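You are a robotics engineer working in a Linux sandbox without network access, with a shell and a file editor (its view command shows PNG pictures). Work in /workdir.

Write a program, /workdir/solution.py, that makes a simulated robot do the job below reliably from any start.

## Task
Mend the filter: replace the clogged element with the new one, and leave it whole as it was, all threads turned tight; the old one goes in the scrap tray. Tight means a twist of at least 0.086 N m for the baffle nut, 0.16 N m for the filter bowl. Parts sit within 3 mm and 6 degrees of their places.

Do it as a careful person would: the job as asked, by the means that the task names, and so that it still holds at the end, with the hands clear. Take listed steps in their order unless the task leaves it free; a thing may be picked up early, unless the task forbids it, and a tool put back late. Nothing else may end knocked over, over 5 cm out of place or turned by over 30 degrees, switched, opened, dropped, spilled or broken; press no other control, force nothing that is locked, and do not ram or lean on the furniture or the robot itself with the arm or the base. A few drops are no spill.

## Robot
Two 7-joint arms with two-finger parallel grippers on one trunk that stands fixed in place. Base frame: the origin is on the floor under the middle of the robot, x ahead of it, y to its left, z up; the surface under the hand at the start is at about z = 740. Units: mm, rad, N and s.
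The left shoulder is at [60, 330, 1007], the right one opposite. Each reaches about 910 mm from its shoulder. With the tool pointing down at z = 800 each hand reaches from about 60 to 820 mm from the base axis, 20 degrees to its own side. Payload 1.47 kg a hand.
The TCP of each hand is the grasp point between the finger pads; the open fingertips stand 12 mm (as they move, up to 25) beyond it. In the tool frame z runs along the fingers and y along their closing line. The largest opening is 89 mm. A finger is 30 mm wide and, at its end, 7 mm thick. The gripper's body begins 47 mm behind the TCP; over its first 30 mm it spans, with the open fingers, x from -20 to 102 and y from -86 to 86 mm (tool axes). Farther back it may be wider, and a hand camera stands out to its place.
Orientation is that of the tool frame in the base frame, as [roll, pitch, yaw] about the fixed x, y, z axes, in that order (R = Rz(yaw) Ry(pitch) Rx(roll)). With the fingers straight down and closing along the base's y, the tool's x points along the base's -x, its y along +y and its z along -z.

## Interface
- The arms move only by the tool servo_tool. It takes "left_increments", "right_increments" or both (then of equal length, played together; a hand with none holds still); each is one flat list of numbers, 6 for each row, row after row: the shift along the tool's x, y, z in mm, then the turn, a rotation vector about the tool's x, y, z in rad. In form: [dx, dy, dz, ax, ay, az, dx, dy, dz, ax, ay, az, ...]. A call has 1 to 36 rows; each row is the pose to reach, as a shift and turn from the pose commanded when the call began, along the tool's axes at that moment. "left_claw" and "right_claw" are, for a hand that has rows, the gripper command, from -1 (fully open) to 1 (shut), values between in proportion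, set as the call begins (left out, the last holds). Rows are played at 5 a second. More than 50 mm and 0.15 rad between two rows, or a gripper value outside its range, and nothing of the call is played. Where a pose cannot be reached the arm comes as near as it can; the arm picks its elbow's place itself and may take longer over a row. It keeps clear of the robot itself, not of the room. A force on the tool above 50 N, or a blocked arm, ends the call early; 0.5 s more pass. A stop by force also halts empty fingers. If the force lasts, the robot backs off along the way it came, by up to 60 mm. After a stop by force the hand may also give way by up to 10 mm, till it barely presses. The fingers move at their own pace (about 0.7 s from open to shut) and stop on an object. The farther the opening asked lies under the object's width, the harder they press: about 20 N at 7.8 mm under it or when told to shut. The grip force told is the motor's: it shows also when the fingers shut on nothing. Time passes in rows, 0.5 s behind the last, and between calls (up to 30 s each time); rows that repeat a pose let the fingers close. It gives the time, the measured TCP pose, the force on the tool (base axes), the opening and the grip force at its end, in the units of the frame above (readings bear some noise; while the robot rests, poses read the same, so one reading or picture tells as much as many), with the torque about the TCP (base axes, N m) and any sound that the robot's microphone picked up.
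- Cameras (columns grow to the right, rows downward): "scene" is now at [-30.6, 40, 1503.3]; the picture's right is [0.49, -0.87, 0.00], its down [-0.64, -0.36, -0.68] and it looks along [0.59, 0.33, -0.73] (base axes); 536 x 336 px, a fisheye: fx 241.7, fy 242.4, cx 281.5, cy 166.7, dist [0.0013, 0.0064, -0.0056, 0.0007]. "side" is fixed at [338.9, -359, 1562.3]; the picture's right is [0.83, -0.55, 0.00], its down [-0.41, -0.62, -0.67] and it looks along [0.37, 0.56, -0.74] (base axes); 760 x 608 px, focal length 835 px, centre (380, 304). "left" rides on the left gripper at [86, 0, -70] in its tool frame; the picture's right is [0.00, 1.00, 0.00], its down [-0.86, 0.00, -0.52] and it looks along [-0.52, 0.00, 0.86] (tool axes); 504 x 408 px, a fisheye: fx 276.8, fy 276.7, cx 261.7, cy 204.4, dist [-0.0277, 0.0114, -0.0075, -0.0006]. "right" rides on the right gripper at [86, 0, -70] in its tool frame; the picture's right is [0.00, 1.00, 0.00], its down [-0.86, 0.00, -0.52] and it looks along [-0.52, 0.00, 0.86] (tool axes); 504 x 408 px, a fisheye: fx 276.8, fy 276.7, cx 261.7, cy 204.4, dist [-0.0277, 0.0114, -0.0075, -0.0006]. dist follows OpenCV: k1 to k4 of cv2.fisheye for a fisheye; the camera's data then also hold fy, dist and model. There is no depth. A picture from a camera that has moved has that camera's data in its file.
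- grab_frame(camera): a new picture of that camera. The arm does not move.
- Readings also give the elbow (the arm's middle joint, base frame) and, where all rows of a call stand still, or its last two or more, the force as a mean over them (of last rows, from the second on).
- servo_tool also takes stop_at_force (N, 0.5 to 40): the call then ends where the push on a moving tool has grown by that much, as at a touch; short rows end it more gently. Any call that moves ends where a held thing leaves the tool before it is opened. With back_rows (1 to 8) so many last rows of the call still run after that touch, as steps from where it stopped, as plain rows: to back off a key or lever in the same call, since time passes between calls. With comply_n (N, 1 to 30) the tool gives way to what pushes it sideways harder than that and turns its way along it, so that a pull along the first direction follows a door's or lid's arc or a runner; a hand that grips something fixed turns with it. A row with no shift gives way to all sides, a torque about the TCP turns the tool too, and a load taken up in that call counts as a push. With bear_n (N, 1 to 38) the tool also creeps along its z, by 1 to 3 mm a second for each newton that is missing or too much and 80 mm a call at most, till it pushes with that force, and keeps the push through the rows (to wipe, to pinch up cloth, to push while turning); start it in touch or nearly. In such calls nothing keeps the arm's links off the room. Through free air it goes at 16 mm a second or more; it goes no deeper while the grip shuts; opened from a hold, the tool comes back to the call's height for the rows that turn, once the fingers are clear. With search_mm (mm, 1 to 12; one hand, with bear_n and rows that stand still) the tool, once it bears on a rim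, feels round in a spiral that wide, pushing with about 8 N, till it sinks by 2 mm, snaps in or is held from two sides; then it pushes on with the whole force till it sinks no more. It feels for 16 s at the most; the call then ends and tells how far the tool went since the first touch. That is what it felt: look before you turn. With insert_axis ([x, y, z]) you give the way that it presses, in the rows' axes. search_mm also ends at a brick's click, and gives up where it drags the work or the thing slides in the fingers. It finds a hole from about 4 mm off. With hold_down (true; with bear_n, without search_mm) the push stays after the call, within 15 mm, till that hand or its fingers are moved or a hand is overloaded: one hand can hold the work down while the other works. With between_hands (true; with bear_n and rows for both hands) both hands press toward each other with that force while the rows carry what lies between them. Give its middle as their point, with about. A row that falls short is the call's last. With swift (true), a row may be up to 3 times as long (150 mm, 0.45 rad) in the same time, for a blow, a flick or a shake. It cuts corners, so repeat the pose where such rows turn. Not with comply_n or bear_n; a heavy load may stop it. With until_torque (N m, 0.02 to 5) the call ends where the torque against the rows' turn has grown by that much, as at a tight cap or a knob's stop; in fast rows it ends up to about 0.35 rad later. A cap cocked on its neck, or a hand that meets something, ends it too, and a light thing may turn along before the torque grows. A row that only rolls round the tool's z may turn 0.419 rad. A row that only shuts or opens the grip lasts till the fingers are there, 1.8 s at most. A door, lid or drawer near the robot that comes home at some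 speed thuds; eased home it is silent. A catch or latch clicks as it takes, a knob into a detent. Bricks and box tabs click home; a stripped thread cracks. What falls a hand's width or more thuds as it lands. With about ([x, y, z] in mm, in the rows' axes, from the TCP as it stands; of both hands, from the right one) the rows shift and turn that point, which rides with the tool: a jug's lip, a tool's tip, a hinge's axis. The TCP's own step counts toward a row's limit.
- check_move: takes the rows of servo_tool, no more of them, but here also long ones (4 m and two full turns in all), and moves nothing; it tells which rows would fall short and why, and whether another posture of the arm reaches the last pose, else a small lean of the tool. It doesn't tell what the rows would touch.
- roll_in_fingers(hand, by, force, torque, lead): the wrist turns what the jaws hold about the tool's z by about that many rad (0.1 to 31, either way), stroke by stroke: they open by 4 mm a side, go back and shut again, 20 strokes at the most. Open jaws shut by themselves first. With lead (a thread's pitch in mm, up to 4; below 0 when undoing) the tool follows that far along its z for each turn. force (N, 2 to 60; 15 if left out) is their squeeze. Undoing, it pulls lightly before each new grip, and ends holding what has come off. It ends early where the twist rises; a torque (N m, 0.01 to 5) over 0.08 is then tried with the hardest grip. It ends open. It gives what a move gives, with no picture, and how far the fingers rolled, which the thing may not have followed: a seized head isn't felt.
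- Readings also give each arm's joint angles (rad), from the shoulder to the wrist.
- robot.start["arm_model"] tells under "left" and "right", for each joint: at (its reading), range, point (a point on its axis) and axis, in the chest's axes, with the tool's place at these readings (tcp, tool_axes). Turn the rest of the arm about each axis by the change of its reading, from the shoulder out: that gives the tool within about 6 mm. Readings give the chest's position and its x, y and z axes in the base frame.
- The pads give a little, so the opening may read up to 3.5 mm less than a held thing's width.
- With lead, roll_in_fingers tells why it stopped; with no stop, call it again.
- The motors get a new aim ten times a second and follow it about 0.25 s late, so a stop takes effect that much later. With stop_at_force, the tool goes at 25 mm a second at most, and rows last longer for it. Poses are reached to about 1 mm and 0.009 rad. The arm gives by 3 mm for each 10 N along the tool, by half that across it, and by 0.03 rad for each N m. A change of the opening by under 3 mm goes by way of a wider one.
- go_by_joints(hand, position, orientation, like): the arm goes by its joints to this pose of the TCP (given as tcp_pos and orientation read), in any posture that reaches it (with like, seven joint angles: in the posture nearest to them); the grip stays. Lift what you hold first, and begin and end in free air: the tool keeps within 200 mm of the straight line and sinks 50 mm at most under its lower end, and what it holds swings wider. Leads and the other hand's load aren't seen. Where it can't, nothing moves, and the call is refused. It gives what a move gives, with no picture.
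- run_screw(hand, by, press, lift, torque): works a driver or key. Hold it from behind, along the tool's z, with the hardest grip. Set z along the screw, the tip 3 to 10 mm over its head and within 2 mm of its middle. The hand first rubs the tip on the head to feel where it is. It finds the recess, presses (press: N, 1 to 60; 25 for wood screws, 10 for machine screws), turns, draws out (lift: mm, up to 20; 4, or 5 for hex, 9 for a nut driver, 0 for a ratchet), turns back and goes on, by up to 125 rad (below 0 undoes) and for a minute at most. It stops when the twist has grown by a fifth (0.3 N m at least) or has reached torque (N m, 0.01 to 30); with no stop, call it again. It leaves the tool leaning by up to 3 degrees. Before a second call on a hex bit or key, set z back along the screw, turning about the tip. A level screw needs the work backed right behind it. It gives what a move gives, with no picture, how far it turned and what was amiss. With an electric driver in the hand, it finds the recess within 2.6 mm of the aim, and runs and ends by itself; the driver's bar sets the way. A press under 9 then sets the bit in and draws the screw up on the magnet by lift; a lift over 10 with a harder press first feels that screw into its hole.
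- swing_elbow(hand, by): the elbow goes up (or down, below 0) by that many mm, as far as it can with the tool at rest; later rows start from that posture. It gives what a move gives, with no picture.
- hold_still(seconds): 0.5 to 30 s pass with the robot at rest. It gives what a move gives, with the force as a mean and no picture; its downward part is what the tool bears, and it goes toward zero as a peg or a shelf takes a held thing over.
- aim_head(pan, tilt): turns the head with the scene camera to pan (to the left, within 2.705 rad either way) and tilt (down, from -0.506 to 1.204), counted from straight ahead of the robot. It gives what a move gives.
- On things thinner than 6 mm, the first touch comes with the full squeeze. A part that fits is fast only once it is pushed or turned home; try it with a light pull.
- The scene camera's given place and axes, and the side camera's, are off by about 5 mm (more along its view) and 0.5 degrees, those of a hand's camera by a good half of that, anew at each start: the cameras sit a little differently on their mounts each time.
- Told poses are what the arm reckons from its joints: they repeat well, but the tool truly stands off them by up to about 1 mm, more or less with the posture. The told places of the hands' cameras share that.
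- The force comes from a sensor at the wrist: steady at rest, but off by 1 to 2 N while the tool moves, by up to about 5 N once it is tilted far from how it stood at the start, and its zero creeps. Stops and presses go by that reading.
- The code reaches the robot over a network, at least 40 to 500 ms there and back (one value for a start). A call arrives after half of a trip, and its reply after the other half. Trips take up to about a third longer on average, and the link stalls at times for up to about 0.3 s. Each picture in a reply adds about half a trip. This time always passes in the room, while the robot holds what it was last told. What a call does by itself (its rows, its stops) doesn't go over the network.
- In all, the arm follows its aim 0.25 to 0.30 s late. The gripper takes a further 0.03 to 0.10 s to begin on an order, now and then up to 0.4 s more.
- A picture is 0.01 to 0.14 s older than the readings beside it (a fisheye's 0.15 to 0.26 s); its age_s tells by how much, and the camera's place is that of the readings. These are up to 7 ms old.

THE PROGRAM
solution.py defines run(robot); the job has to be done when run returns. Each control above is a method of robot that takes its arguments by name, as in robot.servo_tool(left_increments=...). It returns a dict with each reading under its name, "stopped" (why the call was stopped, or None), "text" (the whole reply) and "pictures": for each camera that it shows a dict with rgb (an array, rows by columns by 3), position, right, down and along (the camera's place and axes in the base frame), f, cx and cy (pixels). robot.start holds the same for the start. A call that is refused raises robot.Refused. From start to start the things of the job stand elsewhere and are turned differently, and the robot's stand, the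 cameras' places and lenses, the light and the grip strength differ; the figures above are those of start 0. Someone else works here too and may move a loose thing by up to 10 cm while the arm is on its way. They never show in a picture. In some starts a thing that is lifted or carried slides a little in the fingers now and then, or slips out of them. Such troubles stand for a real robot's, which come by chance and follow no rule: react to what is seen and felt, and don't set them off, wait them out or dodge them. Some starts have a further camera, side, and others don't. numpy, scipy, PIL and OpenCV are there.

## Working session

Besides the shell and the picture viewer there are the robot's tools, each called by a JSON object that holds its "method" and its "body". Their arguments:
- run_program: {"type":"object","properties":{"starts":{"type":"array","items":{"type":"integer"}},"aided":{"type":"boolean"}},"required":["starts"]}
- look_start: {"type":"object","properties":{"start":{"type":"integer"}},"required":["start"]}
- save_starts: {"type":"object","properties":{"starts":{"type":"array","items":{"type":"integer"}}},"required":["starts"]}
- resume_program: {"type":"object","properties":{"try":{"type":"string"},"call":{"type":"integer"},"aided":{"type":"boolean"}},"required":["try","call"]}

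Start 0 reads:
time: 0.0
left_tcp_pos: [407.8, 218.7, 1095.5]
left_orientation: [3.14, 0.0, -3.141]
left_contact_force: [0.0, 0.0, 0.0]
left_moment: [0.0, 0.0, 0.0]
left_width: 88.7
left_grasp_force: 0.1
left_joint angles: [0.714, -0.401, -0.316, 2.044, -0.124, 1.484, -2.71]
left_elbow: [19.1, 387.0, 1296.1]
right_tcp_pos: [386.2, -65.3, 1058.4]
right_orientation: [3.141, -0.002, -3.14]
right_contact_force: [0.0, 0.0, 0.0]
right_moment: [0.0, 0.0, 0.0]
right_width: 88.7
right_grasp_force: 0.1
right_joint angles: [0.684, -0.201, -0.003, 1.991, 0.0, 1.353, -2.463]
right_elbow: [54.9, -334.0, 1305.1]
chest position: [-0.0, -0.0, 1007.0]
chest axes: [[1.0, 0.0, 0.0], [0.0, 1.0, 0.0], [0.0, 0.0, 1.0]]
head pan, tilt: [0.511, 0.824]
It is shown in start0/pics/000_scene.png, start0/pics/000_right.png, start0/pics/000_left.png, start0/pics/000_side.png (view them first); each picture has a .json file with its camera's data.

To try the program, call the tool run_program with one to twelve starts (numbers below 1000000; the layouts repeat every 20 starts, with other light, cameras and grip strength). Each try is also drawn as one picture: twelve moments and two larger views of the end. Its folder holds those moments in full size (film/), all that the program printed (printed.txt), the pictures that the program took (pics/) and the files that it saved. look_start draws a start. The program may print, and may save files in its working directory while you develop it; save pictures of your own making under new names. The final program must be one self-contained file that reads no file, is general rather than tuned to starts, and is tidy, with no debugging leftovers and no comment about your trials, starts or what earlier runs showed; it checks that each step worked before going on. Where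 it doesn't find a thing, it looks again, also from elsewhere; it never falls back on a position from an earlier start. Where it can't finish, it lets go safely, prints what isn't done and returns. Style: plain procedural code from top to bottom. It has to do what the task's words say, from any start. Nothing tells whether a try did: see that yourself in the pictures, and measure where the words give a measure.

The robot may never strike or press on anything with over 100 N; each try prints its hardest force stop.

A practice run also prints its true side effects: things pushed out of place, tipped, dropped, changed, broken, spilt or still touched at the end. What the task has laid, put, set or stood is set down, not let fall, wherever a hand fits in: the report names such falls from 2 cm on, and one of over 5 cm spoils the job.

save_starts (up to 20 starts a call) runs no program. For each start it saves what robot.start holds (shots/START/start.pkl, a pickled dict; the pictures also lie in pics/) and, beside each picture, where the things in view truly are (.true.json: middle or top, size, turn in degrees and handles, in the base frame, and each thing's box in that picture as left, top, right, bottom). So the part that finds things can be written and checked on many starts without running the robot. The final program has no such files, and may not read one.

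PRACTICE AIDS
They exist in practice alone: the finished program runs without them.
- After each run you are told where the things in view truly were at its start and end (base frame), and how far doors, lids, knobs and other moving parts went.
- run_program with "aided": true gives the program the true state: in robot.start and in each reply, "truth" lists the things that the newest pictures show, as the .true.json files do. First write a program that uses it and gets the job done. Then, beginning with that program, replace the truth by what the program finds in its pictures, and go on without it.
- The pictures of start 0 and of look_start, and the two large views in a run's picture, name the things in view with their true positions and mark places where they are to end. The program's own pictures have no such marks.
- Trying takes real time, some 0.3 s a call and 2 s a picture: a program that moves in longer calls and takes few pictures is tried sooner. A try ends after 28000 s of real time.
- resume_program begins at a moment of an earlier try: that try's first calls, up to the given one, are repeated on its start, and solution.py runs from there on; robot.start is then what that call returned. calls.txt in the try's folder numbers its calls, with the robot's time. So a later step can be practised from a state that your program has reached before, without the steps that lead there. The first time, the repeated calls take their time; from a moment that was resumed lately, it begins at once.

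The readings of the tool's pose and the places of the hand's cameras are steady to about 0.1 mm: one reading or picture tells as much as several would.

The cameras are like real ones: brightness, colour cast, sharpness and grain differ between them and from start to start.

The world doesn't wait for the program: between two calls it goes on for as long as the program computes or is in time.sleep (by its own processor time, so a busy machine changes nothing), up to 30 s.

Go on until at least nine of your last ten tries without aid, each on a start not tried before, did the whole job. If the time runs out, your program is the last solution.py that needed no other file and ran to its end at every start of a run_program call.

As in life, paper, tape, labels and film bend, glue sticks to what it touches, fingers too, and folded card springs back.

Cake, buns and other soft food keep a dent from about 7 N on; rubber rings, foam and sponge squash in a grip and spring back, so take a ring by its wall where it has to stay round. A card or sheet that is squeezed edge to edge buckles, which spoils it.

```bash
cd /workdir; ls -laR . | head -50; cat start0/pics/*.json; nproc; free -g; python3 -V
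```

```text
.:
total 16
drwxr-xr-x  4 agent agent 4096 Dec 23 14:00 .
drwxr-xr-x 22 root  root  4096 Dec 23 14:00 ..
drwxr-xr-x  2 agent agent 4096 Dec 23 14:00 pics
drwxr-xr-x  3 agent agent 4096 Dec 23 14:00 start0

./pics:
total 8
drwxr-xr-x 2 agent agent 4096 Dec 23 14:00 .
drwxr-xr-x 4 agent agent 4096 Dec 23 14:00 ..

./start0:
total 12
drwxr-xr-x 3 agent agent 4096 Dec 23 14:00 .
drwxr-xr-x 4 agent agent 4096 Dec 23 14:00 ..
drwxr-xr-x 2 agent agent 4096 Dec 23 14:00 pics

./start0/pics:
total 1512
drwxr-xr-x 2 agent agent   4096 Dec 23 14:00 .
drwxr-xr-x 3 agent agent   4096 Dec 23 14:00 ..
-rw-r--r-- 1 agent agent    265 Jan  1  1970 000_left.json
-rw-r--r-- 1 agent agent 307416 Jan  1  1970 000_left.png
-rw-r--r-- 1 agent agent    271 Jan  1  1970 000_right.json
-rw-r--r-- 1 agent agent 337799 Jan  1  1970 000_right.png
-rw-r--r-- 1 agent agent    269 Jan  1  1970 000_scene.json
-rw-r--r-- 1 agent agent 259642 Jan  1  1970 000_scene.png
-rw-r--r-- 1 agent agent    197 Jan  1  1970 000_side.json
-rw-r--r-- 1 agent agent 609596 Jan  1  1970 000_side.png
{"position": [321.3, 219.3, 1165.4], "right": [0.001, 1.0, 0.0016], "down": [0.856, -0.0016, 0.517], "along": [0.517, 0.0008, -0.856], "f": 276.8, "cx": 261.7, "cy": 204.4, "fy": 276.7, "dist": [-0.0277, 0.0114, -0.0075, -0.0006], "model": "fisheye", "age_s": 0.21}{"position": [300.4, -64.7, 1127.0], "right": [-0.0017, 1.0, -0.0009], "down": [0.8565, 0.002, 0.5163], "along": [0.5163, 0.0001, -0.8565], "f": 276.8, "cx": 261.7, "cy": 204.4, "fy": 276.7, "dist": [-0.0277, 0.0114, -0.0075, -0.0006], "model": "fisheye", "age_s": 0.223}{"position": [-30.6, 40.0, 1503.3], "right": [0.4887, -0.8725, 0.0], "down": [-0.6406, -0.3588, -0.679], "along": [0.5924, 0.3318, -0.7342], "f": 241.7, "cx": 281.5, "cy": 166.7, "fy": 242.4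, "dist": [0.0013, 0.0064, -0.0056, 0.0007], "model": "fisheye", "age_s": 0.21}{"position": [338.9, -359.0, 1562.3], "right": [0.8322, -0.5545, 0.0], "down": [-0.4106, -0.6162, -0.6721], "along": [0.3727, 0.5593, -0.7405], "f": 835.2, "cx": 380.0, "cy": 304.0, "age_s": 0.124}2
               total        used        free      shared  buff/cache   available
Mem:               3           0           3           0           0           3
Swap:              0           0           0
Python 3.13.15
```

View /workdir/start0/pics/000_scene.png

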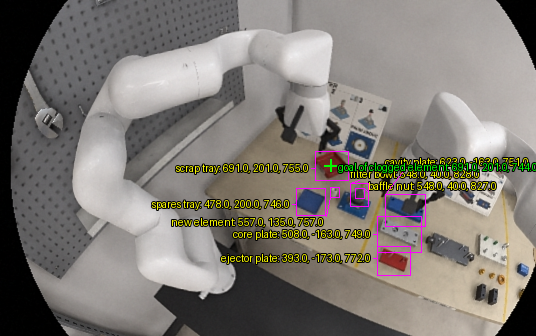

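View /workdir/start0/pics/000_right.png

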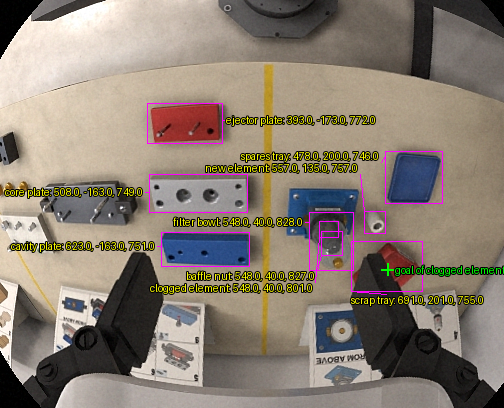

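View /workdir/start0/pics/000_left.png

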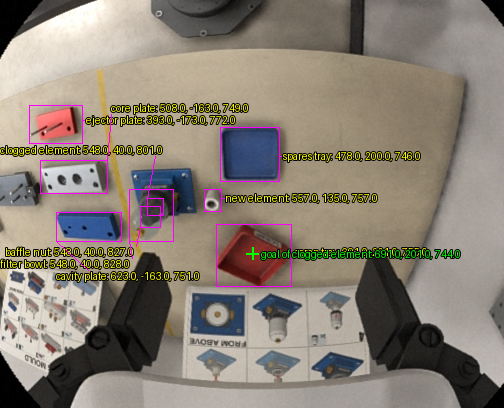

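View /workdir/start0/pics/000_side.png

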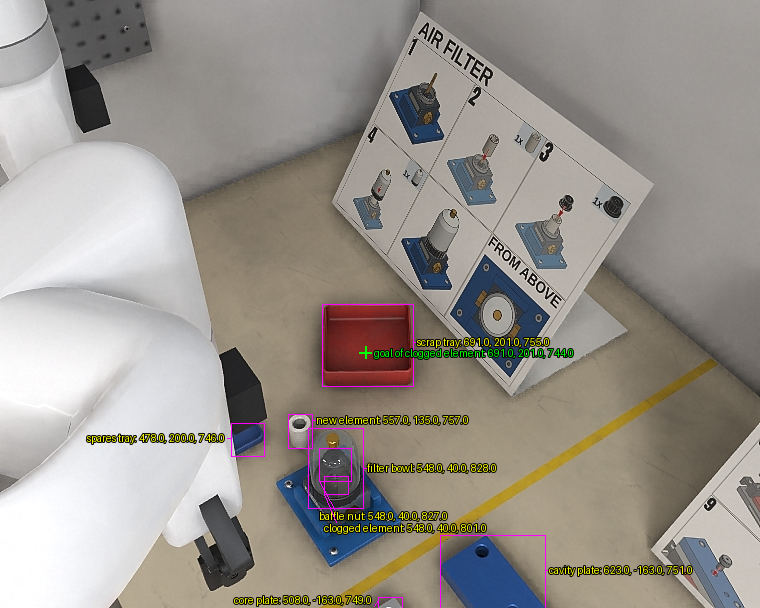

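{"method": "save_starts", "body": {"starts": [0,1,2,3,4,5,6,7,8,9,10,11,12,13,14,15,16,17,18,19]}}

```text
shots/0: start.pkl, pics/000_scene.true.json, pics/000_right.true.json, pics/000_left.true.json, pics/000_side.true.json
shots/1: start.pkl, pics/000_scene.true.json, pics/000_right.true.json, pics/000_left.true.json, pics/000_side.true.json
shots/2: start.pkl, pics/000_scene.true.json, pics/000_right.true.json, pics/000_left.true.json, pics/000_side.true.json
shots/3: start.pkl, pics/000_scene.true.json, pics/000_right.true.json, pics/000_left.true.json, pics/000_side.true.json
shots/4: start.pkl, pics/000_scene.true.json, pics/000_right.true.json, pics/000_left.true.json, pics/000_side.true.json
shots/5: start.pkl, pics/000_scene.true.json, pics/000_right.true.json, pics/000_left.true.json, pics/000_side.true.json
shots/6: start.pkl, pics/000_scene.true.json, pics/000_right.true.json, pics/000_left.true.json, pics/000_side.true.json
shots/7: start.pkl, pics/000_scene.true.json, pics/000_right.true.json, pics/000_left.true.json, pics/000_side.true.json
shots/8: start.pkl, pics/000_scene.true.json, pics/000_right.true.json, pics/000_left.true.json, pics/000_side.true.json
shots/9: start.pkl, pics/000_scene.true.json, pics/000_right.true.json, pics/000_left.true.json, pics/000_side.true.json
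shots/10: start.pkl, pics/000_scene.true.json, pics/000_right.true.json, pics/000_left.true.json, pics/000_side.true.json
shots/11: start.pkl, pics/000_scene.true.json, pics/000_right.true.json, pics/000_left.true.json, pics/000_side.true.json
shots/12: start.pkl, pics/000_scene.true.json, pics/000_right.true.json, pics/000_left.true.json, pics/000_side.true.json
shots/13: start.pkl, pics/000_scene.true.json, pics/000_right.true.json, pics/000_left.true.json, pics/000_side.true.json
shots/14: start.pkl, pics/000_scene.true.json, pics/000_right.true.json, pics/000_left.true.json, pics/000_side.true.json
shots/15: start.pkl, pics/000_scene.true.json, pics/000_right.true.json, pics/000_left.true.json, pics/000_side.true.json
shots/16: start.pkl, pics/000_scene.true.json, pics/000_right.true.json, pics/000_left.true.json, pics/000_side.true.json
shots/17: start.pkl, pics/000_scene.true.json, pics/000_right.true.json, pics/000_left.true.json, pics/000_side.true.json
shots/18: start.pkl, pics/000_scene.true.json, pics/000_right.true.json, pics/000_left.true.json, pics/000_side.true.json
shots/19: start.pkl, pics/000_scene.true.json, pics/000_right.true.json, pics/000_left.true.json, pics/000_side.true.json
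```

```bash
cd /workdir; ls shots/0/pics; cat shots/0/pics/000_right.true.json; echo; python3 -c "
import pickle
d=pickle.load(open('shots/0/start.pkl','rb'))
for k,v in d.items():
    if k=='pictures':
        for c,p in v.items(): print(c,{kk:(vv if kk!='rgb' else vv.shape) for kk,vv in p.items()})
    else: print(k,':',v)
"; pip list 2>/dev/null
```

```text
000_left.json
000_left.png
000_left.true.json
000_right.json
000_right.png
000_right.true.json
000_scene.json
000_scene.png
000_scene.true.json
000_side.json
000_side.png
000_side.true.json
{"time_s": 0.0, "things": [{"name": "new element", "centre": [557.0, 135.0, 757.0], "size": [25.0, 25.0, 34.0], "yaw": 148.0, "tilt": 0, "foot_top_z": [740.0, 774.0], "box": [364, 211, 385, 233]}, {"name": "baffle nut", "centre": [548.0, 40.0, 827.0], "size": [32.0, 32.0, 18.0], "yaw": -90.0, "tilt": 0, "foot_top_z": [818.0, 836.0], "box": [321, 231, 342, 255]}, {"name": "filter bowl", "centre": [548.0, 40.0, 828.0], "size": [55.0, 55.0, 88.0], "yaw": -90.0, "tilt": 0, "foot_top_z": [784.0, 872.0], "box": [309, 212, 353, 270]}, {"name": "clogged element", "centre": [548.0, 40.0, 801.0], "size": [25.0, 25.0, 34.0], "yaw": -90.0, "tilt": 0, "foot_top_z": [784.0, 818.0], "box": [319, 221, 338, 237]}, {"name": "scrap tray", "top": [691.0, 201.0, 744.0], "size": [104.0, 104.0], "yaw": -123.0}, {"name": "ejector plate", "centre": [393.0, -173.0, 772.0], "size": [100.0, 52.0, 63.0], "yaw": -90.0, "tilt": 0, "foot_top_z": [740.0, 803.0], "box": [147, 103, 222, 143]}, {"name": "core plate", "centre": [508.0, -163.0, 749.0], "size": [156.0, 58.0, 18.0], "yaw": -90.0, "tilt": 0, "foot_top_z": [740.0, 758.0], "box": [149, 174, 247, 212]}, {"name": "spares tray", "centre": [478.0, 200.0, 746.0], "size": [90.0, 90.0, 12.0], "yaw": -90.0, "tilt":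 0, "foot_top_z": [740.0, 752.0], "box": [385, 151, 442, 203]}, {"name": "cavity plate", "centre": [623.0, -163.0, 751.0], "size": [156.0, 58.0, 22.0], "yaw": -90.0, "tilt": 0, "foot_top_z": [740.0, 762.0], "box": [161, 232, 249, 266]}, {"name": "scrap tray", "centre": [691.0, 201.0, 755.0], "size": [110.0, 110.0, 30.0], "yaw": -123.0, "tilt": 0, "foot_top_z": [740.0, 770.0], "box": [351, 241, 422, 291]}]}
stopped : None
text : time: 0.0
left_tcp_pos: [407.8, 218.7, 1095.5]
left_orientation: [3.14, 0.0, -3.141]
left_contact_force: [0.0, 0.0, 0.0]
left_moment: [0.0, 0.0, 0.0]
left_width: 88.7
left_grasp_force: 0.1
left_joint angles: [0.714, -0.401, -0.316, 2.044, -0.124, 1.484, -2.71]
left_elbow: [19.1, 387.0, 1296.1]
right_tcp_pos: [386.2, -65.3, 1058.4]
right_orientation: [3.141, -0.002, -3.14]
right_contact_force: [0.0, 0.0, 0.0]
right_moment: [0.0, 0.0, 0.0]
right_width: 88.7
right_grasp_force: 0.1
right_joint angles: [0.684, -0.201, -0.003, 1.991, 0.0, 1.353, -2.463]
right_elbow: [54.9, -334.0, 1305.1]
chest position: [-0.0, -0.0, 1007.0]
chest axes: [[1.0, 0.0, 0.0], [0.0, 1.0, 0.0], [0.0, 0.0, 1.0]]
head pan, tilt: [0.511, 0.824]
time : 0.0
left_tcp_pos : [407.8, 218.7, 1095.5]
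left_orientation : [3.14, 0.0, -3.141]
left_contact_force : [0.0, 0.0, 0.0]
left_moment : [0.0, 0.0, 0.0]
left_width : 88.7
left_grasp_force : 0.1
left_joint angles : [0.714, -0.401, -0.316, 2.044, -0.124, 1.484, -2.71]
left_elbow : [19.1, 387.0, 1296.1]
right_tcp_pos : [386.2, -65.3, 1058.4]
right_orientation : [3.141, -0.002, -3.14]
right_contact_force : [0.0, 0.0, 0.0]
right_moment : [0.0, 0.0, 0.0]
right_width : 88.7
right_grasp_force : 0.1
right_joint angles : [0.684, -0.201, -0.003, 1.991, 0.0, 1.353, -2.463]
right_elbow : [54.9, -334.0, 1305.1]
chest position : [-0.0, -0.0, 1007.0]
chest axes : [[1.0, 0.0, 0.0], [0.0, 1.0, 0.0], [0.0, 0.0, 1.0]]
head pan, tilt : [0.511, 0.824]
scene {'position': array([ -30.6,   40. , 1503.3]), 'right': array([ 0.4887, -0.8725,  0.    ]), 'down': array([-0.6406, -0.3588, -0.679 ]), 'along': array([ 0.5924,  0.3318, -0.7342]), 'f': 241.7, 'cx': 281.5, 'cy': 166.7, 'fy': 242.4, 'dist': array([ 0.0013,  0.0064, -0.0056,  0.0007]), 'model': 'fisheye', 'age_s': 0.21, 'rgb': (336, 536, 3)}
right {'position': array([ 300.4,  -64.7, 1127. ]), 'right': array([-1.7e-03,  1.0e+00, -9.0e-04]), 'down': array([0.8565, 0.002 , 0.5163]), 'along': array([ 5.163e-01,  1.000e-04, -8.565e-01]), 'f': 276.8, 'cx': 261.7, 'cy': 204.4, 'fy': 276.7, 'dist': array([-0.0277,  0.0114, -0.0075, -0.0006]), 'model': 'fisheye', 'age_s': 0.223, 'rgb': (408, 504, 3)}
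left {'position': array([ 321.3,  219.3, 1165.4]), 'right': array([0.001 , 1.    , 0.0016]), 'down': array([ 0.856 , -0.0016,  0.517 ]), 'along': array([ 5.17e-01,  8.00e-04, -8.56e-01]), 'f': 276.8, 'cx': 261.7, 'cy': 204.4, 'fy': 276.7, 'dist': array([-0.0277,  0.0114, -0.0075, -0.0006]), 'model': 'fisheye', 'age_s': 0.21, 'rgb': (408, 504, 3)}
side {'position': array([ 338.9, -359. , 1562.3]), 'right': array([ 0.8322, -0.5545,  0.    ]), 'down': array([-0.4106, -0.6162, -0.6721]), 'along': array([ 0.3727,  0.5593, -0.7405]), 'f': 835.2, 'cx': 380.0, 'cy': 304.0, 'age_s': 0.124, 'rgb': (608, 760, 3)}
arm_model : {'left': {'at': [0.71367, -0.4016, -0.31625, 2.04413, -0.12409, 1.48318, -2.70962], 'range': [[-3.05433, 3.05433], [-2.02458, 2.05949], [-3.05433, 3.05433], [-0.05236, 3.15905], [-3.05433, 3.05433], [-1.65806, 3.10669], [-3.05433, 3.05433]], 'point': [[60.0, 330.0, 0.0], [60.0, 330.0, 0.0], [-26.6, 405.0, 269.7], [18.8, 387.2, 289.2], [338.8, 250.1, 335.4], [338.8, 250.1, 335.4], [407.8, 218.5, 238.3]], 'axis': [[0.0, 0.0, -1.0], [0.6546, 0.756, 0.0], [0.2955, -0.2558, -0.9205], [0.4057, 0.9059, -0.1215], [-0.9045, 0.4171, 0.0889], [0.4189, 0.908, 0.0018], [0.0005, -0.0023, 1.0]], 'slides': [False, False, False, False, False, False, False], 'tcp': [407.7, 218.8, 88.5], 'tool_axes': [[-1.0, 0.0003, 0.0005], [0.0003, 1.0, 0.0023], [-0.0005, 0.0023, -1.0]]}, 'right': {'at': [0.68469, -0.20001, -0.00349, 1.99142, -0.00017, 1.35193, -2.46214], 'range': [[-3.05433, 3.05433], [-2.02458, 2.05949], [-3.05433, 3.05433], [-0.05236, 3.15905], [-3.05433, 3.05433], [-1.65806, 3.10669], [-3.05433, 3.05433]], 'point': [[60.0, -330.0, 0.0], [60.0, -330.0, 0.0], [14.9, -366.8, 287.2], [54.9, -334.4, 297.6], [327.6, -113.2, 298.3], [327.6, -113.2, 298.3], [386.5, -65.4, 201.2]],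 'axis': [[0.0, 0.0, 1.0], [-0.6325, 0.7746, 0.0], [-0.1539, -0.1257, 0.9801], [-0.6299, 0.7767, 0.0007], [0.7578, 0.6147, -0.2188], [-0.6299, 0.7767, 0.0006], [-0.0017, -0.0006, -1.0]], 'slides': [False, False, False, False, False, False, False], 'tcp': [386.2, -65.5, 51.4], 'tool_axes': [[-1.0, -0.002, 0.0017], [-0.002, 1.0, -0.0006], [-0.0017, -0.0006, -1.0]]}}
```

```bash
cd /workdir; cat > summ.py <<'E'
import pickle,json,glob
for s in range(20):
    d=pickle.load(open(f'shots/{s}/start.pkl','rb'))
    T={}
    for f in glob.glob(f'shots/{s}/pics/*.true.json'):
        for t in json.load(open(f))['things']:
            if 'centre' in t: T[t['name']]=t
    print(s,d['left_tcp_pos'],d['right_tcp_pos'],d['left_orientation'],d['head pan, tilt'],d['chest position'],list(d['pictures']))
    for n,t in sorted(T.items()): print('    ',n,t['centre'],t['size'],t['yaw'],t['tilt'],t['foot_top_z'])
E
python3 summ.py
```

```text
0 [407.8, 218.7, 1095.5] [386.2, -65.3, 1058.4] [3.14, 0.0, -3.141] [0.511, 0.824] [-0.0, -0.0, 1007.0] ['scene', 'right', 'left', 'side']
     baffle nut [548.0, 40.0, 827.0] [32.0, 32.0, 18.0] -90.0 0 [818.0, 836.0]
     cavity plate [623.0, -163.0, 751.0] [156.0, 58.0, 22.0] -90.0 0 [740.0, 762.0]
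     clogged element [548.0, 40.0, 801.0] [25.0, 25.0, 34.0] -90.0 0 [784.0, 818.0]
     core plate [508.0, -163.0, 749.0] [156.0, 58.0, 18.0] -90.0 0 [740.0, 758.0]
     ejector plate [393.0, -173.0, 772.0] [100.0, 52.0, 63.0] -90.0 0 [740.0, 803.0]
     filter bowl [548.0, 40.0, 828.0] [55.0, 55.0, 88.0] -90.0 0 [784.0, 872.0]
     new element [557.0, 135.0, 757.0] [25.0, 25.0, 34.0] 148.0 0 [740.0, 774.0]
     scrap tray [691.0, 201.0, 755.0] [110.0, 110.0, 30.0] -123.0 0 [740.0, 770.0]
     spares tray [478.0, 200.0, 746.0] [90.0, 90.0, 12.0] -90.0 0 [740.0, 752.0]
1 [351.2, 174.0, 1141.6] [380.0, -93.4, 1145.2] [-3.141, 0.002, -3.14] [-0.239, 0.916] [-0.3, 0.2, 1006.9] ['scene', 'right', 'left', 'side']
     baffle nut [548.0, -10.0, 827.0] [32.0, 32.0, 18.0] -90.0 0 [818.0, 836.0]
     clogged element [548.0, -10.0, 801.0] [25.0, 25.0, 34.0] -90.0 0 [784.0, 818.0]
     core plate [508.0, -213.0, 749.0] [156.0, 58.0, 18.0] -90.0 0 [740.0, 758.0]
     ejector plate [393.0, -223.0, 772.0] [100.0, 52.0, 63.0] -90.0 0 [740.0, 803.0]
     filter bowl [548.0, -10.0, 828.0] [55.0, 55.0, 88.0] -90.0 0 [784.0, 872.0]
     new element [465.0, 55.0, 757.0] [25.0, 25.0, 34.0] 52.0 0 [740.0, 774.0]
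     spares tray [478.0, 150.0, 746.0] [90.0, 90.0, 12.0] -90.0 0 [740.0, 752.0]
2 [342.2, 191.2, 1135.7] [377.2, -104.5, 1085.5] [-3.14, 0.0, -3.14] [0.171, 1.012] [0.1, 0.1, 1007.0] ['scene', 'right', 'left', 'side']
     baffle nut [548.0, -10.0, 827.0] [32.0, 32.0, 18.0] -90.0 0 [818.0, 836.0]
     cavity plate [623.0, -213.0, 751.0] [156.0, 58.0, 22.0] -90.0 0 [740.0, 762.0]
     clogged element [548.0, -10.0, 801.0] [25.0, 25.0, 34.0] -90.0 0 [784.0, 818.0]
     core plate [508.0, -213.0, 749.0] [156.0, 58.0, 18.0] -90.0 0 [740.0, 758.0]
     ejector plate [393.0, -223.0, 772.0] [100.0, 52.0, 63.0] -90.0 0 [740.0, 803.0]
     filter bowl [548.0, -10.0, 828.0] [55.0, 55.0, 88.0] -90.0 0 [784.0, 872.0]
     new element [640.0, -1.0, 757.0] [25.0, 25.0, 34.0] 135.0 0 [740.0, 774.0]
     spares tray [478.0, 150.0, 746.0] [90.0, 90.0, 12.0] -90.0 0 [740.0, 752.0]
3 [404.3, 225.6, 1071.5] [356.4, -161.3, 1124.7] [-3.14, 0.0, -3.14] [-0.019, 0.883] [-0.2, 0.0, 1007.0] ['scene', 'right', 'left', 'side']
     baffle nut [548.0, -10.0, 827.0] [32.0, 32.0, 18.0] -90.0 0 [818.0, 836.0]
     clogged element [548.0, -10.0, 801.0] [25.0, 25.0, 34.0] -90.0 0 [784.0, 818.0]
     core plate [508.0, -213.0, 749.0] [156.0, 58.0, 18.0] -90.0 0 [740.0, 758.0]
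     ejector plate [393.0, -223.0, 772.0] [100.0, 52.0, 63.0] -90.0 0 [740.0, 803.0]
     filter bowl [548.0, -10.0, 828.0] [55.0, 55.0, 88.0] -90.0 0 [784.0, 872.0]
     new element [446.0, -36.0, 757.0] [25.0, 25.0, 34.0] -135.0 0 [740.0, 774.0]
     scrap tray [609.0, 180.0, 755.0] [110.0, 110.0, 30.0] -82.0 0 [740.0, 770.0]
     spares tray [478.0, 150.0, 746.0] [90.0, 90.0, 12.0] -90.0 0 [740.0, 752.0]
4 [418.6, 197.6, 1153.5] [368.8, -133.6, 1107.1] [3.14, 0.002, 3.14] [0.047, 0.894] [0.0, -0.1, 1006.9] ['scene', 'right', 'left', 'side']
     baffle nut [548.0, -10.0, 827.0] [32.0, 32.0, 18.0] -90.0 0 [818.0, 836.0]
     cavity plate [623.0, -213.0, 751.0] [156.0, 58.0, 22.0] -90.0 0 [740.0, 762.0]
     clogged element [548.0, -10.0, 801.0] [25.0, 25.0, 34.0] -90.0 0 [784.0, 818.0]
     core plate [508.0, -213.0, 749.0] [156.0, 58.0, 18.0] -90.0 0 [740.0, 758.0]
     ejector plate [393.0, -223.0, 772.0] [100.0, 52.0, 63.0] -90.0 0 [740.0, 803.0]
     filter bowl [548.0, -10.0, 828.0] [55.0, 55.0, 88.0] -90.0 0 [784.0, 872.0]
     new element [466.0, -21.0, 757.0] [25.0, 25.0, 34.0] 116.0 0 [740.0, 774.0]
     spares tray [478.0, 150.0, 746.0] [90.0, 90.0, 12.0] -90.0 0 [740.0, 752.0]
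5 [357.2, 160.6, 1103.6] [371.6, -122.6, 1137.1] [3.14, 0.002, -3.14] [0.339, 0.963] [0.0, -0.1, 1006.9] ['scene', 'right', 'left', 'side']
     baffle nut [548.0, -10.0, 827.0] [32.0, 32.0, 18.0] -90.0 0 [818.0, 836.0]
     clogged element [548.0, -10.0, 801.0] [25.0, 25.0, 34.0] -90.0 0 [784.0, 818.0]
     core plate [508.0, -213.0, 749.0] [156.0, 58.0, 18.0] -90.0 0 [740.0, 758.0]
     ejector plate [393.0, -223.0, 772.0] [100.0, 52.0, 63.0] -90.0 0 [740.0, 803.0]
     filter bowl [548.0, -10.0, 828.0] [55.0, 55.0, 88.0] -90.0 0 [784.0, 872.0]
     new element [669.0, 38.0, 757.0] [25.0, 25.0, 34.0] -111.0 0 [740.0, 774.0]
     spares tray [478.0, 150.0, 746.0] [90.0, 90.0, 12.0] -90.0 0 [740.0, 752.0]
6 [338.3, 197.3, 1116.0] [457.0, -72.8, 1139.3] [-3.142, 0.0, -3.14] [0.213, 0.873] [0.0, 0.0, 1006.9] ['scene', 'right', 'left', 'side']
     baffle nut [498.0, 40.0, 827.0] [32.0, 32.0, 18.0] -90.0 0 [818.0, 836.0]
     cavity plate [573.0, -163.0, 751.0] [156.0, 58.0, 22.0] -90.0 0 [740.0, 762.0]
     clogged element [498.0, 40.0, 801.0] [25.0, 25.0, 34.0] -90.0 0 [784.0, 818.0]
     core plate [458.0, -163.0, 749.0] [156.0, 58.0, 18.0] -90.0 0 [740.0, 758.0]
     ejector plate [343.0, -173.0, 772.0] [100.0, 52.0, 63.0] -90.0 0 [740.0, 803.0]
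     filter bowl [498.0, 40.0, 828.0] [55.0, 55.0, 88.0] -90.0 0 [784.0, 872.0]
     new element [398.0, 52.0, 757.0] [25.0, 25.0, 34.0] -177.0 0 [740.0, 774.0]
     scrap tray [585.0, 210.0, 755.0] [110.0, 110.0, 30.0] -103.0 0 [740.0, 770.0]
     spares tray [428.0, 200.0, 746.0] [90.0, 90.0, 12.0] -90.0 0 [740.0, 752.0]
7 [413.2, 207.8, 1144.8] [378.6, -99.4, 1093.6] [3.14, 0.0, -3.141] [0.237, 0.937] [-0.1, -0.1, 1006.9] ['scene', 'right', 'left', 'side']
     baffle nut [498.0, -10.0, 827.0] [32.0, 32.0, 18.0] -90.0 0 [818.0, 836.0]
     cavity plate [573.0, -213.0, 751.0] [156.0, 58.0, 22.0] -90.0 0 [740.0, 762.0]
     clogged element [498.0, -10.0, 801.0] [25.0, 25.0, 34.0] -90.0 0 [784.0, 818.0]
     core plate [458.0, -213.0, 749.0] [156.0, 58.0, 18.0] -90.0 0 [740.0, 758.0]
     ejector plate [343.0, -223.0, 772.0] [100.0, 52.0, 63.0] -90.0 0 [740.0, 803.0]
     filter bowl [498.0, -10.0, 828.0] [55.0, 55.0, 88.0] -90.0 0 [784.0, 872.0]
     new element [376.0, 22.0, 757.0] [25.0, 25.0, 34.0] 68.0 0 [740.0, 774.0]
     scrap tray [594.0, 158.0, 755.0] [110.0, 110.0, 30.0] -120.0 0 [740.0, 770.0]
     spares tray [428.0, 150.0, 746.0] [90.0, 90.0, 12.0] -90.0 0 [740.0, 752.0]
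8 [377.5, 268.1, 1094.0] [381.3, -89.8, 1077.9] [3.141, 0.0, -3.14] [0.464, 0.967] [0.0, -0.1, 1007.0] ['scene', 'right', 'left', 'side']
     baffle nut [498.0, 40.0, 827.0] [32.0, 32.0, 18.0] -90.0 0 [818.0, 836.0]
     cavity plate [573.0, -163.0, 751.0] [156.0, 58.0, 22.0] -90.0 0 [740.0, 762.0]
     clogged element [498.0, 40.0, 801.0] [25.0, 25.0, 34.0] -90.0 0 [784.0, 818.0]
     core plate [458.0, -163.0, 749.0] [156.0, 58.0, 18.0] -90.0 0 [740.0, 758.0]
     ejector plate [343.0, -173.0, 772.0] [100.0, 52.0, 63.0] -90.0 0 [740.0, 803.0]
     filter bowl [498.0, 40.0, 828.0] [55.0, 55.0, 88.0] -90.0 0 [784.0, 872.0]
     new element [611.0, 74.0, 757.0] [25.0, 25.0, 34.0] -69.0 0 [740.0, 774.0]
     scrap tray [570.0, 212.0, 755.0] [110.0, 110.0, 30.0] -98.0 0 [740.0, 770.0]
     spares tray [428.0, 200.0, 746.0] [90.0, 90.0, 12.0] -90.0 0 [740.0, 752.0]
9 [412.4, 209.8, 1110.6] [361.5, -150.3, 1087.1] [-3.142, 0.0, -3.141] [0.016, 1.063] [0.0, -0.1, 1006.8] ['scene', 'right', 'left', 'side']
     baffle nut [498.0, -10.0, 827.0] [32.0, 32.0, 18.0] -90.0 0 [818.0, 836.0]
     cavity plate [573.0, -213.0, 751.0] [156.0, 58.0, 22.0] -90.0 0 [740.0, 762.0]
     clogged element [498.0, -10.0, 801.0] [25.0, 25.0, 34.0] -90.0 0 [784.0, 818.0]
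     core plate [458.0, -213.0, 749.0] [156.0, 58.0, 18.0] -90.0 0 [740.0, 758.0]
     ejector plate [343.0, -223.0, 772.0] [100.0, 52.0, 63.0] -90.0 0 [740.0, 803.0]
     filter bowl [498.0, -10.0, 828.0] [55.0, 55.0, 88.0] -90.0 0 [784.0, 872.0]
     new element [389.0, -23.0, 757.0] [25.0, 25.0, 34.0] 113.0 0 [740.0, 774.0]
     scrap tray [608.0, 129.0, 755.0] [110.0, 110.0, 30.0] -106.0 0 [740.0, 770.0]
     spares tray [428.0, 150.0, 746.0] [90.0, 90.0, 12.0] -90.0 0 [740.0, 752.0]
10 [392.3, 245.5, 1091.8] [460.4, -48.3, 1107.8] [3.141, 0.0, -3.142] [-0.115, 0.89] [0.1, 0.1, 1007.2] ['scene', 'right', 'left', 'side']
     baffle nut [498.0, 90.0, 827.0] [32.0, 32.0, 18.0] -90.0 0 [818.0, 836.0]
     cavity plate [573.0, -113.0, 751.0] [156.0, 58.0, 22.0] -90.0 0 [740.0, 762.0]
     clogged element [498.0, 90.0, 801.0] [25.0, 25.0, 34.0] -90.0 0 [784.0, 818.0]
     core plate [458.0, -113.0, 749.0] [156.0, 58.0, 18.0] -90.0 0 [740.0, 758.0]
     ejector plate [343.0, -123.0, 772.0] [100.0, 52.0, 63.0] -90.0 0 [740.0, 803.0]
     filter bowl [498.0, 90.0, 828.0] [55.0, 55.0, 88.0] -90.0 0 [784.0, 872.0]
     new element [437.0, 163.0, 757.0] [25.0, 25.0, 34.0] 56.0 0 [740.0, 774.0]
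     scrap tray [613.0, 197.0, 755.0] [110.0, 110.0, 30.0] -110.0 0 [740.0, 770.0]
     spares tray [428.0, 250.0, 746.0] [90.0, 90.0, 12.0] -90.0 0 [740.0, 752.0]
11 [333.0, 206.2, 1133.0] [385.4, -71.3, 1156.5] [-3.141, 0.0, -3.141] [0.274, 0.75] [0.1, -0.0, 1007.2] ['scene', 'right', 'left', 'side']
     baffle nut [648.0, 90.0, 827.0] [32.0, 32.0, 18.0] -90.0 0 [818.0, 836.0]
     clogged element [648.0, 90.0, 801.0] [25.0, 25.0, 34.0] -90.0 0 [784.0, 818.0]
     ejector plate [493.0, -123.0, 772.0] [100.0, 52.0, 63.0] -90.0 0 [740.0, 803.0]
     filter bowl [648.0, 90.0, 828.0] [55.0, 55.0, 88.0] -90.0 0 [784.0, 872.0]
     new element [738.0, 93.0, 757.0] [25.0, 25.0, 34.0] -97.0 0 [740.0, 774.0]
12 [367.5, 281.9, 1086.2] [462.1, -23.6, 1057.2] [-3.141, 0.0, 3.141] [0.194, 0.798] [-0.1, 0.0, 1007.1] ['scene', 'right', 'left', 'side']
     baffle nut [648.0, 90.0, 827.0] [32.0, 32.0, 18.0] -90.0 0 [818.0, 836.0]
     cavity plate [723.0, -113.0, 751.0] [156.0, 58.0, 22.0] -90.0 0 [740.0, 762.0]
     clogged element [648.0, 90.0, 801.0] [25.0, 25.0, 34.0] -90.0 0 [784.0, 818.0]
     core plate [608.0, -113.0, 749.0] [156.0, 58.0, 18.0] -90.0 0 [740.0, 758.0]
     ejector plate [493.0, -123.0, 772.0] [100.0, 52.0, 63.0] -90.0 0 [740.0, 803.0]
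     filter bowl [648.0, 90.0, 828.0] [55.0, 55.0, 88.0] -90.0 0 [784.0, 872.0]
     new element [575.0, 368.0, 757.0] [25.0, 25.0, 34.0] -15.0 0 [740.0, 774.0]
     spares tray [578.0, 250.0, 746.0] [90.0, 90.0, 12.0] -90.0 0 [740.0, 752.0]
13 [482.2, 453.3, 1084.0] [461.4, -37.1, 1117.0] [-3.141, 0.0, -3.142] [0.243, 0.984] [0.0, 0.1, 1006.9] ['scene', 'right', 'left', 'side']
     baffle nut [448.0, 40.0, 827.0] [32.0, 32.0, 18.0] -90.0 0 [818.0, 836.0]
     cavity plate [523.0, -163.0, 751.0] [156.0, 58.0, 22.0] -90.0 0 [740.0, 762.0]
     clogged element [448.0, 40.0, 801.0] [25.0, 25.0, 34.0] -90.0 0 [784.0, 818.0]
     core plate [408.0, -163.0, 749.0] [156.0, 58.0, 18.0] -90.0 0 [740.0, 758.0]
     ejector plate [293.0, -173.0, 772.0] [100.0, 52.0, 63.0] -90.0 0 [740.0, 803.0]
     filter bowl [448.0, 40.0, 828.0] [55.0, 55.0, 88.0] -90.0 0 [784.0, 872.0]
     new element [484.0, 364.0, 757.0] [25.0, 25.0, 34.0] -124.0 0 [740.0, 774.0]
     scrap tray [510.0, 253.0, 755.0] [110.0, 110.0, 30.0] -69.0 0 [740.0, 770.0]
     spares tray [378.0, 200.0, 746.0] [90.0, 90.0, 12.0] -90.0 0 [740.0, 752.0]
14 [425.4, 182.4, 1083.4] [433.3, -161.5, 1069.1] [-3.141, 0.0, 3.141] [0.548, 0.843] [-0.0, -0.0, 1006.9] ['scene', 'right', 'left', 'side']
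     baffle nut [598.0, -10.0, 827.0] [32.0, 32.0, 18.0] -90.0 0 [818.0, 836.0]
     cavity plate [673.0, -213.0, 751.0] [156.0, 58.0, 22.0] -90.0 0 [740.0, 762.0]
     clogged element [598.0, -10.0, 801.0] [25.0, 25.0, 34.0] -90.0 0 [784.0, 818.0]
     core plate [558.0, -213.0, 749.0] [156.0, 58.0, 18.0] -90.0 0 [740.0, 758.0]
     ejector plate [443.0, -223.0, 772.0] [100.0, 52.0, 63.0] -90.0 0 [740.0, 803.0]
     filter bowl [598.0, -10.0, 828.0] [55.0, 55.0, 88.0] -90.0 0 [784.0, 872.0]
     new element [734.0, 99.0, 757.0] [25.0, 25.0, 34.0] 127.0 0 [740.0, 774.0]
     scrap tray [467.0, -46.0, 755.0] [110.0, 110.0, 30.0] -172.0 0 [740.0, 770.0]
     spares tray [528.0, 150.0, 746.0] [90.0, 90.0, 12.0] -90.0 0 [740.0, 752.0]
15 [446.2, 480.1, 1078.1] [462.6, -11.8, 1126.9] [3.141, 0.0, -3.141] [0.862, 0.806] [0.2, 0.2, 1007.0] ['scene', 'right', 'left', 'side']
     baffle nut [448.0, 90.0, 827.0] [32.0, 32.0, 18.0] -90.0 0 [818.0, 836.0]
     cavity plate [523.0, -113.0, 751.0] [156.0, 58.0, 22.0] -90.0 0 [740.0, 762.0]
     clogged element [448.0, 90.0, 801.0] [25.0, 25.0, 34.0] -90.0 0 [784.0, 818.0]
     core plate [408.0, -113.0, 749.0] [156.0, 58.0, 18.0] -90.0 0 [740.0, 758.0]
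     ejector plate [293.0, -123.0, 772.0] [100.0, 52.0, 63.0] -90.0 0 [740.0, 803.0]
     filter bowl [448.0, 90.0, 828.0] [55.0, 55.0, 88.0] -90.0 0 [784.0, 872.0]
     new element [356.0, 351.0, 757.0] [25.0, 25.0, 34.0] 63.0 0 [740.0, 774.0]
     scrap tray [501.0, 281.0, 755.0] [110.0, 110.0, 30.0] -94.0 0 [740.0, 770.0]
     spares tray [378.0, 250.0, 746.0] [90.0, 90.0, 12.0] -90.0 0 [740.0, 752.0]
16 [373.1, 273.7, 1109.6] [387.4, -59.7, 1053.7] [-3.139, 0.0, -3.141] [0.37, 0.857] [0.1, -0.0, 1007.0] ['scene', 'right', 'left', 'side']
     baffle nut [448.0, 90.0, 827.0] [32.0, 32.0, 18.0] -90.0 0 [818.0, 836.0]
     cavity plate [523.0, -113.0, 751.0] [156.0, 58.0, 22.0] -90.0 0 [740.0, 762.0]
     clogged element [448.0, 90.0, 801.0] [25.0, 25.0, 34.0] -90.0 0 [784.0, 818.0]
     core plate [408.0, -113.0, 749.0] [156.0, 58.0, 18.0] -90.0 0 [740.0, 758.0]
     ejector plate [293.0, -123.0, 772.0] [100.0, 52.0, 63.0] -90.0 0 [740.0, 803.0]
     filter bowl [448.0, 90.0, 828.0] [55.0, 55.0, 88.0] -90.0 0 [784.0, 872.0]
     new element [388.0, 67.0, 757.0] [25.0, 25.0, 34.0] -114.0 0 [740.0, 774.0]
     scrap tray [521.0, 223.0, 755.0] [110.0, 110.0, 30.0] -97.0 0 [740.0, 770.0]
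     spares tray [378.0, 250.0, 746.0] [90.0, 90.0, 12.0] -90.0 0 [740.0, 752.0]
17 [337.7, 199.7, 1141.4] [384.6, -74.1, 1080.7] [-3.139, 0.0, -3.142] [0.161, 0.822] [0.2, 0.1, 1007.0] ['scene', 'right', 'left', 'side']
     baffle nut [648.0, 90.0, 827.0] [32.0, 32.0, 18.0] -90.0 0 [818.0, 836.0]
     clogged element [648.0, 90.0, 801.0] [25.0, 25.0, 34.0] -90.0 0 [784.0, 818.0]
     core plate [608.0, -113.0, 749.0] [156.0, 58.0, 18.0] -90.0 0 [740.0, 758.0]
     ejector plate [493.0, -123.0, 772.0] [100.0, 52.0, 63.0] -90.0 0 [740.0, 803.0]
     filter bowl [648.0, 90.0, 828.0] [55.0, 55.0, 88.0] -90.0 0 [784.0, 872.0]
     new element [553.0, 117.0, 757.0] [25.0, 25.0, 34.0] 93.0 0 [740.0, 774.0]
18 [357.5, 159.7, 1095.1] [381.5, -91.8, 1148.8] [-3.141, 0.0, 3.142] [0.141, 0.915] [-0.0, 0.0, 1007.1] ['scene', 'right', 'left', 'side']
     baffle nut [548.0, -10.0, 827.0] [32.0, 32.0, 18.0] -90.0 0 [818.0, 836.0]
     clogged element [548.0, -10.0, 801.0] [25.0, 25.0, 34.0] -90.0 0 [784.0, 818.0]
     core plate [508.0, -213.0, 749.0] [156.0, 58.0, 18.0] -90.0 0 [740.0, 758.0]
     ejector plate [393.0, -223.0, 772.0] [100.0, 52.0, 63.0] -90.0 0 [740.0, 803.0]
     filter bowl [548.0, -10.0, 828.0] [55.0, 55.0, 88.0] -90.0 0 [784.0, 872.0]
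     new element [433.0, 52.0, 757.0] [25.0, 25.0, 34.0] 59.0 0 [740.0, 774.0]
     scrap tray [603.0, 206.0, 755.0] [110.0, 110.0, 30.0] -78.0 0 [740.0, 770.0]
     spares tray [478.0, 150.0, 746.0] [90.0, 90.0, 12.0] -90.0 0 [740.0, 752.0]
19 [397.9, 236.3, 1071.5] [449.6, -110.5, 1049.3] [3.142, 0.0, 3.141] [0.302, 0.876] [-0.0, 0.0, 1006.9] ['scene', 'right', 'left', 'side']
     baffle nut [548.0, 40.0, 827.0] [32.0, 32.0, 18.0] -90.0 0 [818.0, 836.0]
     cavity plate [623.0, -163.0, 751.0] [156.0, 58.0, 22.0] -90.0 0 [740.0, 762.0]
     clogged element [548.0, 40.0, 801.0] [25.0, 25.0, 34.0] -90.0 0 [784.0, 818.0]
     core plate [508.0, -163.0, 749.0] [156.0, 58.0, 18.0] -90.0 0 [740.0, 758.0]
     ejector plate [393.0, -173.0, 772.0] [100.0, 52.0, 63.0] -90.0 0 [740.0, 803.0]
     filter bowl [548.0, 40.0, 828.0] [55.0, 55.0, 88.0] -90.0 0 [784.0, 872.0]
     new element [657.0, 56.0, 757.0] [25.0, 25.0, 34.0] 88.0 0 [740.0, 774.0]
     scrap tray [620.0, 230.0, 755.0] [110.0, 110.0, 30.0] -113.0 0 [740.0, 770.0]
     spares tray [478.0, 200.0, 746.0] [90.0, 90.0, 12.0] -90.0 0 [740.0, 752.0]
```

```bash
cd /workdir; mkdir -p v; python3 -c "
import pickle,numpy as np
from PIL import Image
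for cam in ['left','right','scene']:
  for k in range(2):
    ims=[pickle.load(open(f'shots/{s}/start.pkl','rb'))['pictures'][cam]['rgb'] for s in range(k*10,k*10+10)]
    ims+= [ims[0]*0]*2
    Image.fromarray(np.vstack([np.hstack(ims[i*4:i*4+4]) for i in range(3)])).save(f'v/all_{cam}{k}.png')
im=pickle.load(open('shots/0/start.pkl','rb'))['pictures']['side']['rgb']
Image.fromarray(im[0:608,230:680]).resize((1125,1520),Image.LANCZOS).save('v/side0.png')
"
```

```text
(no output)
```

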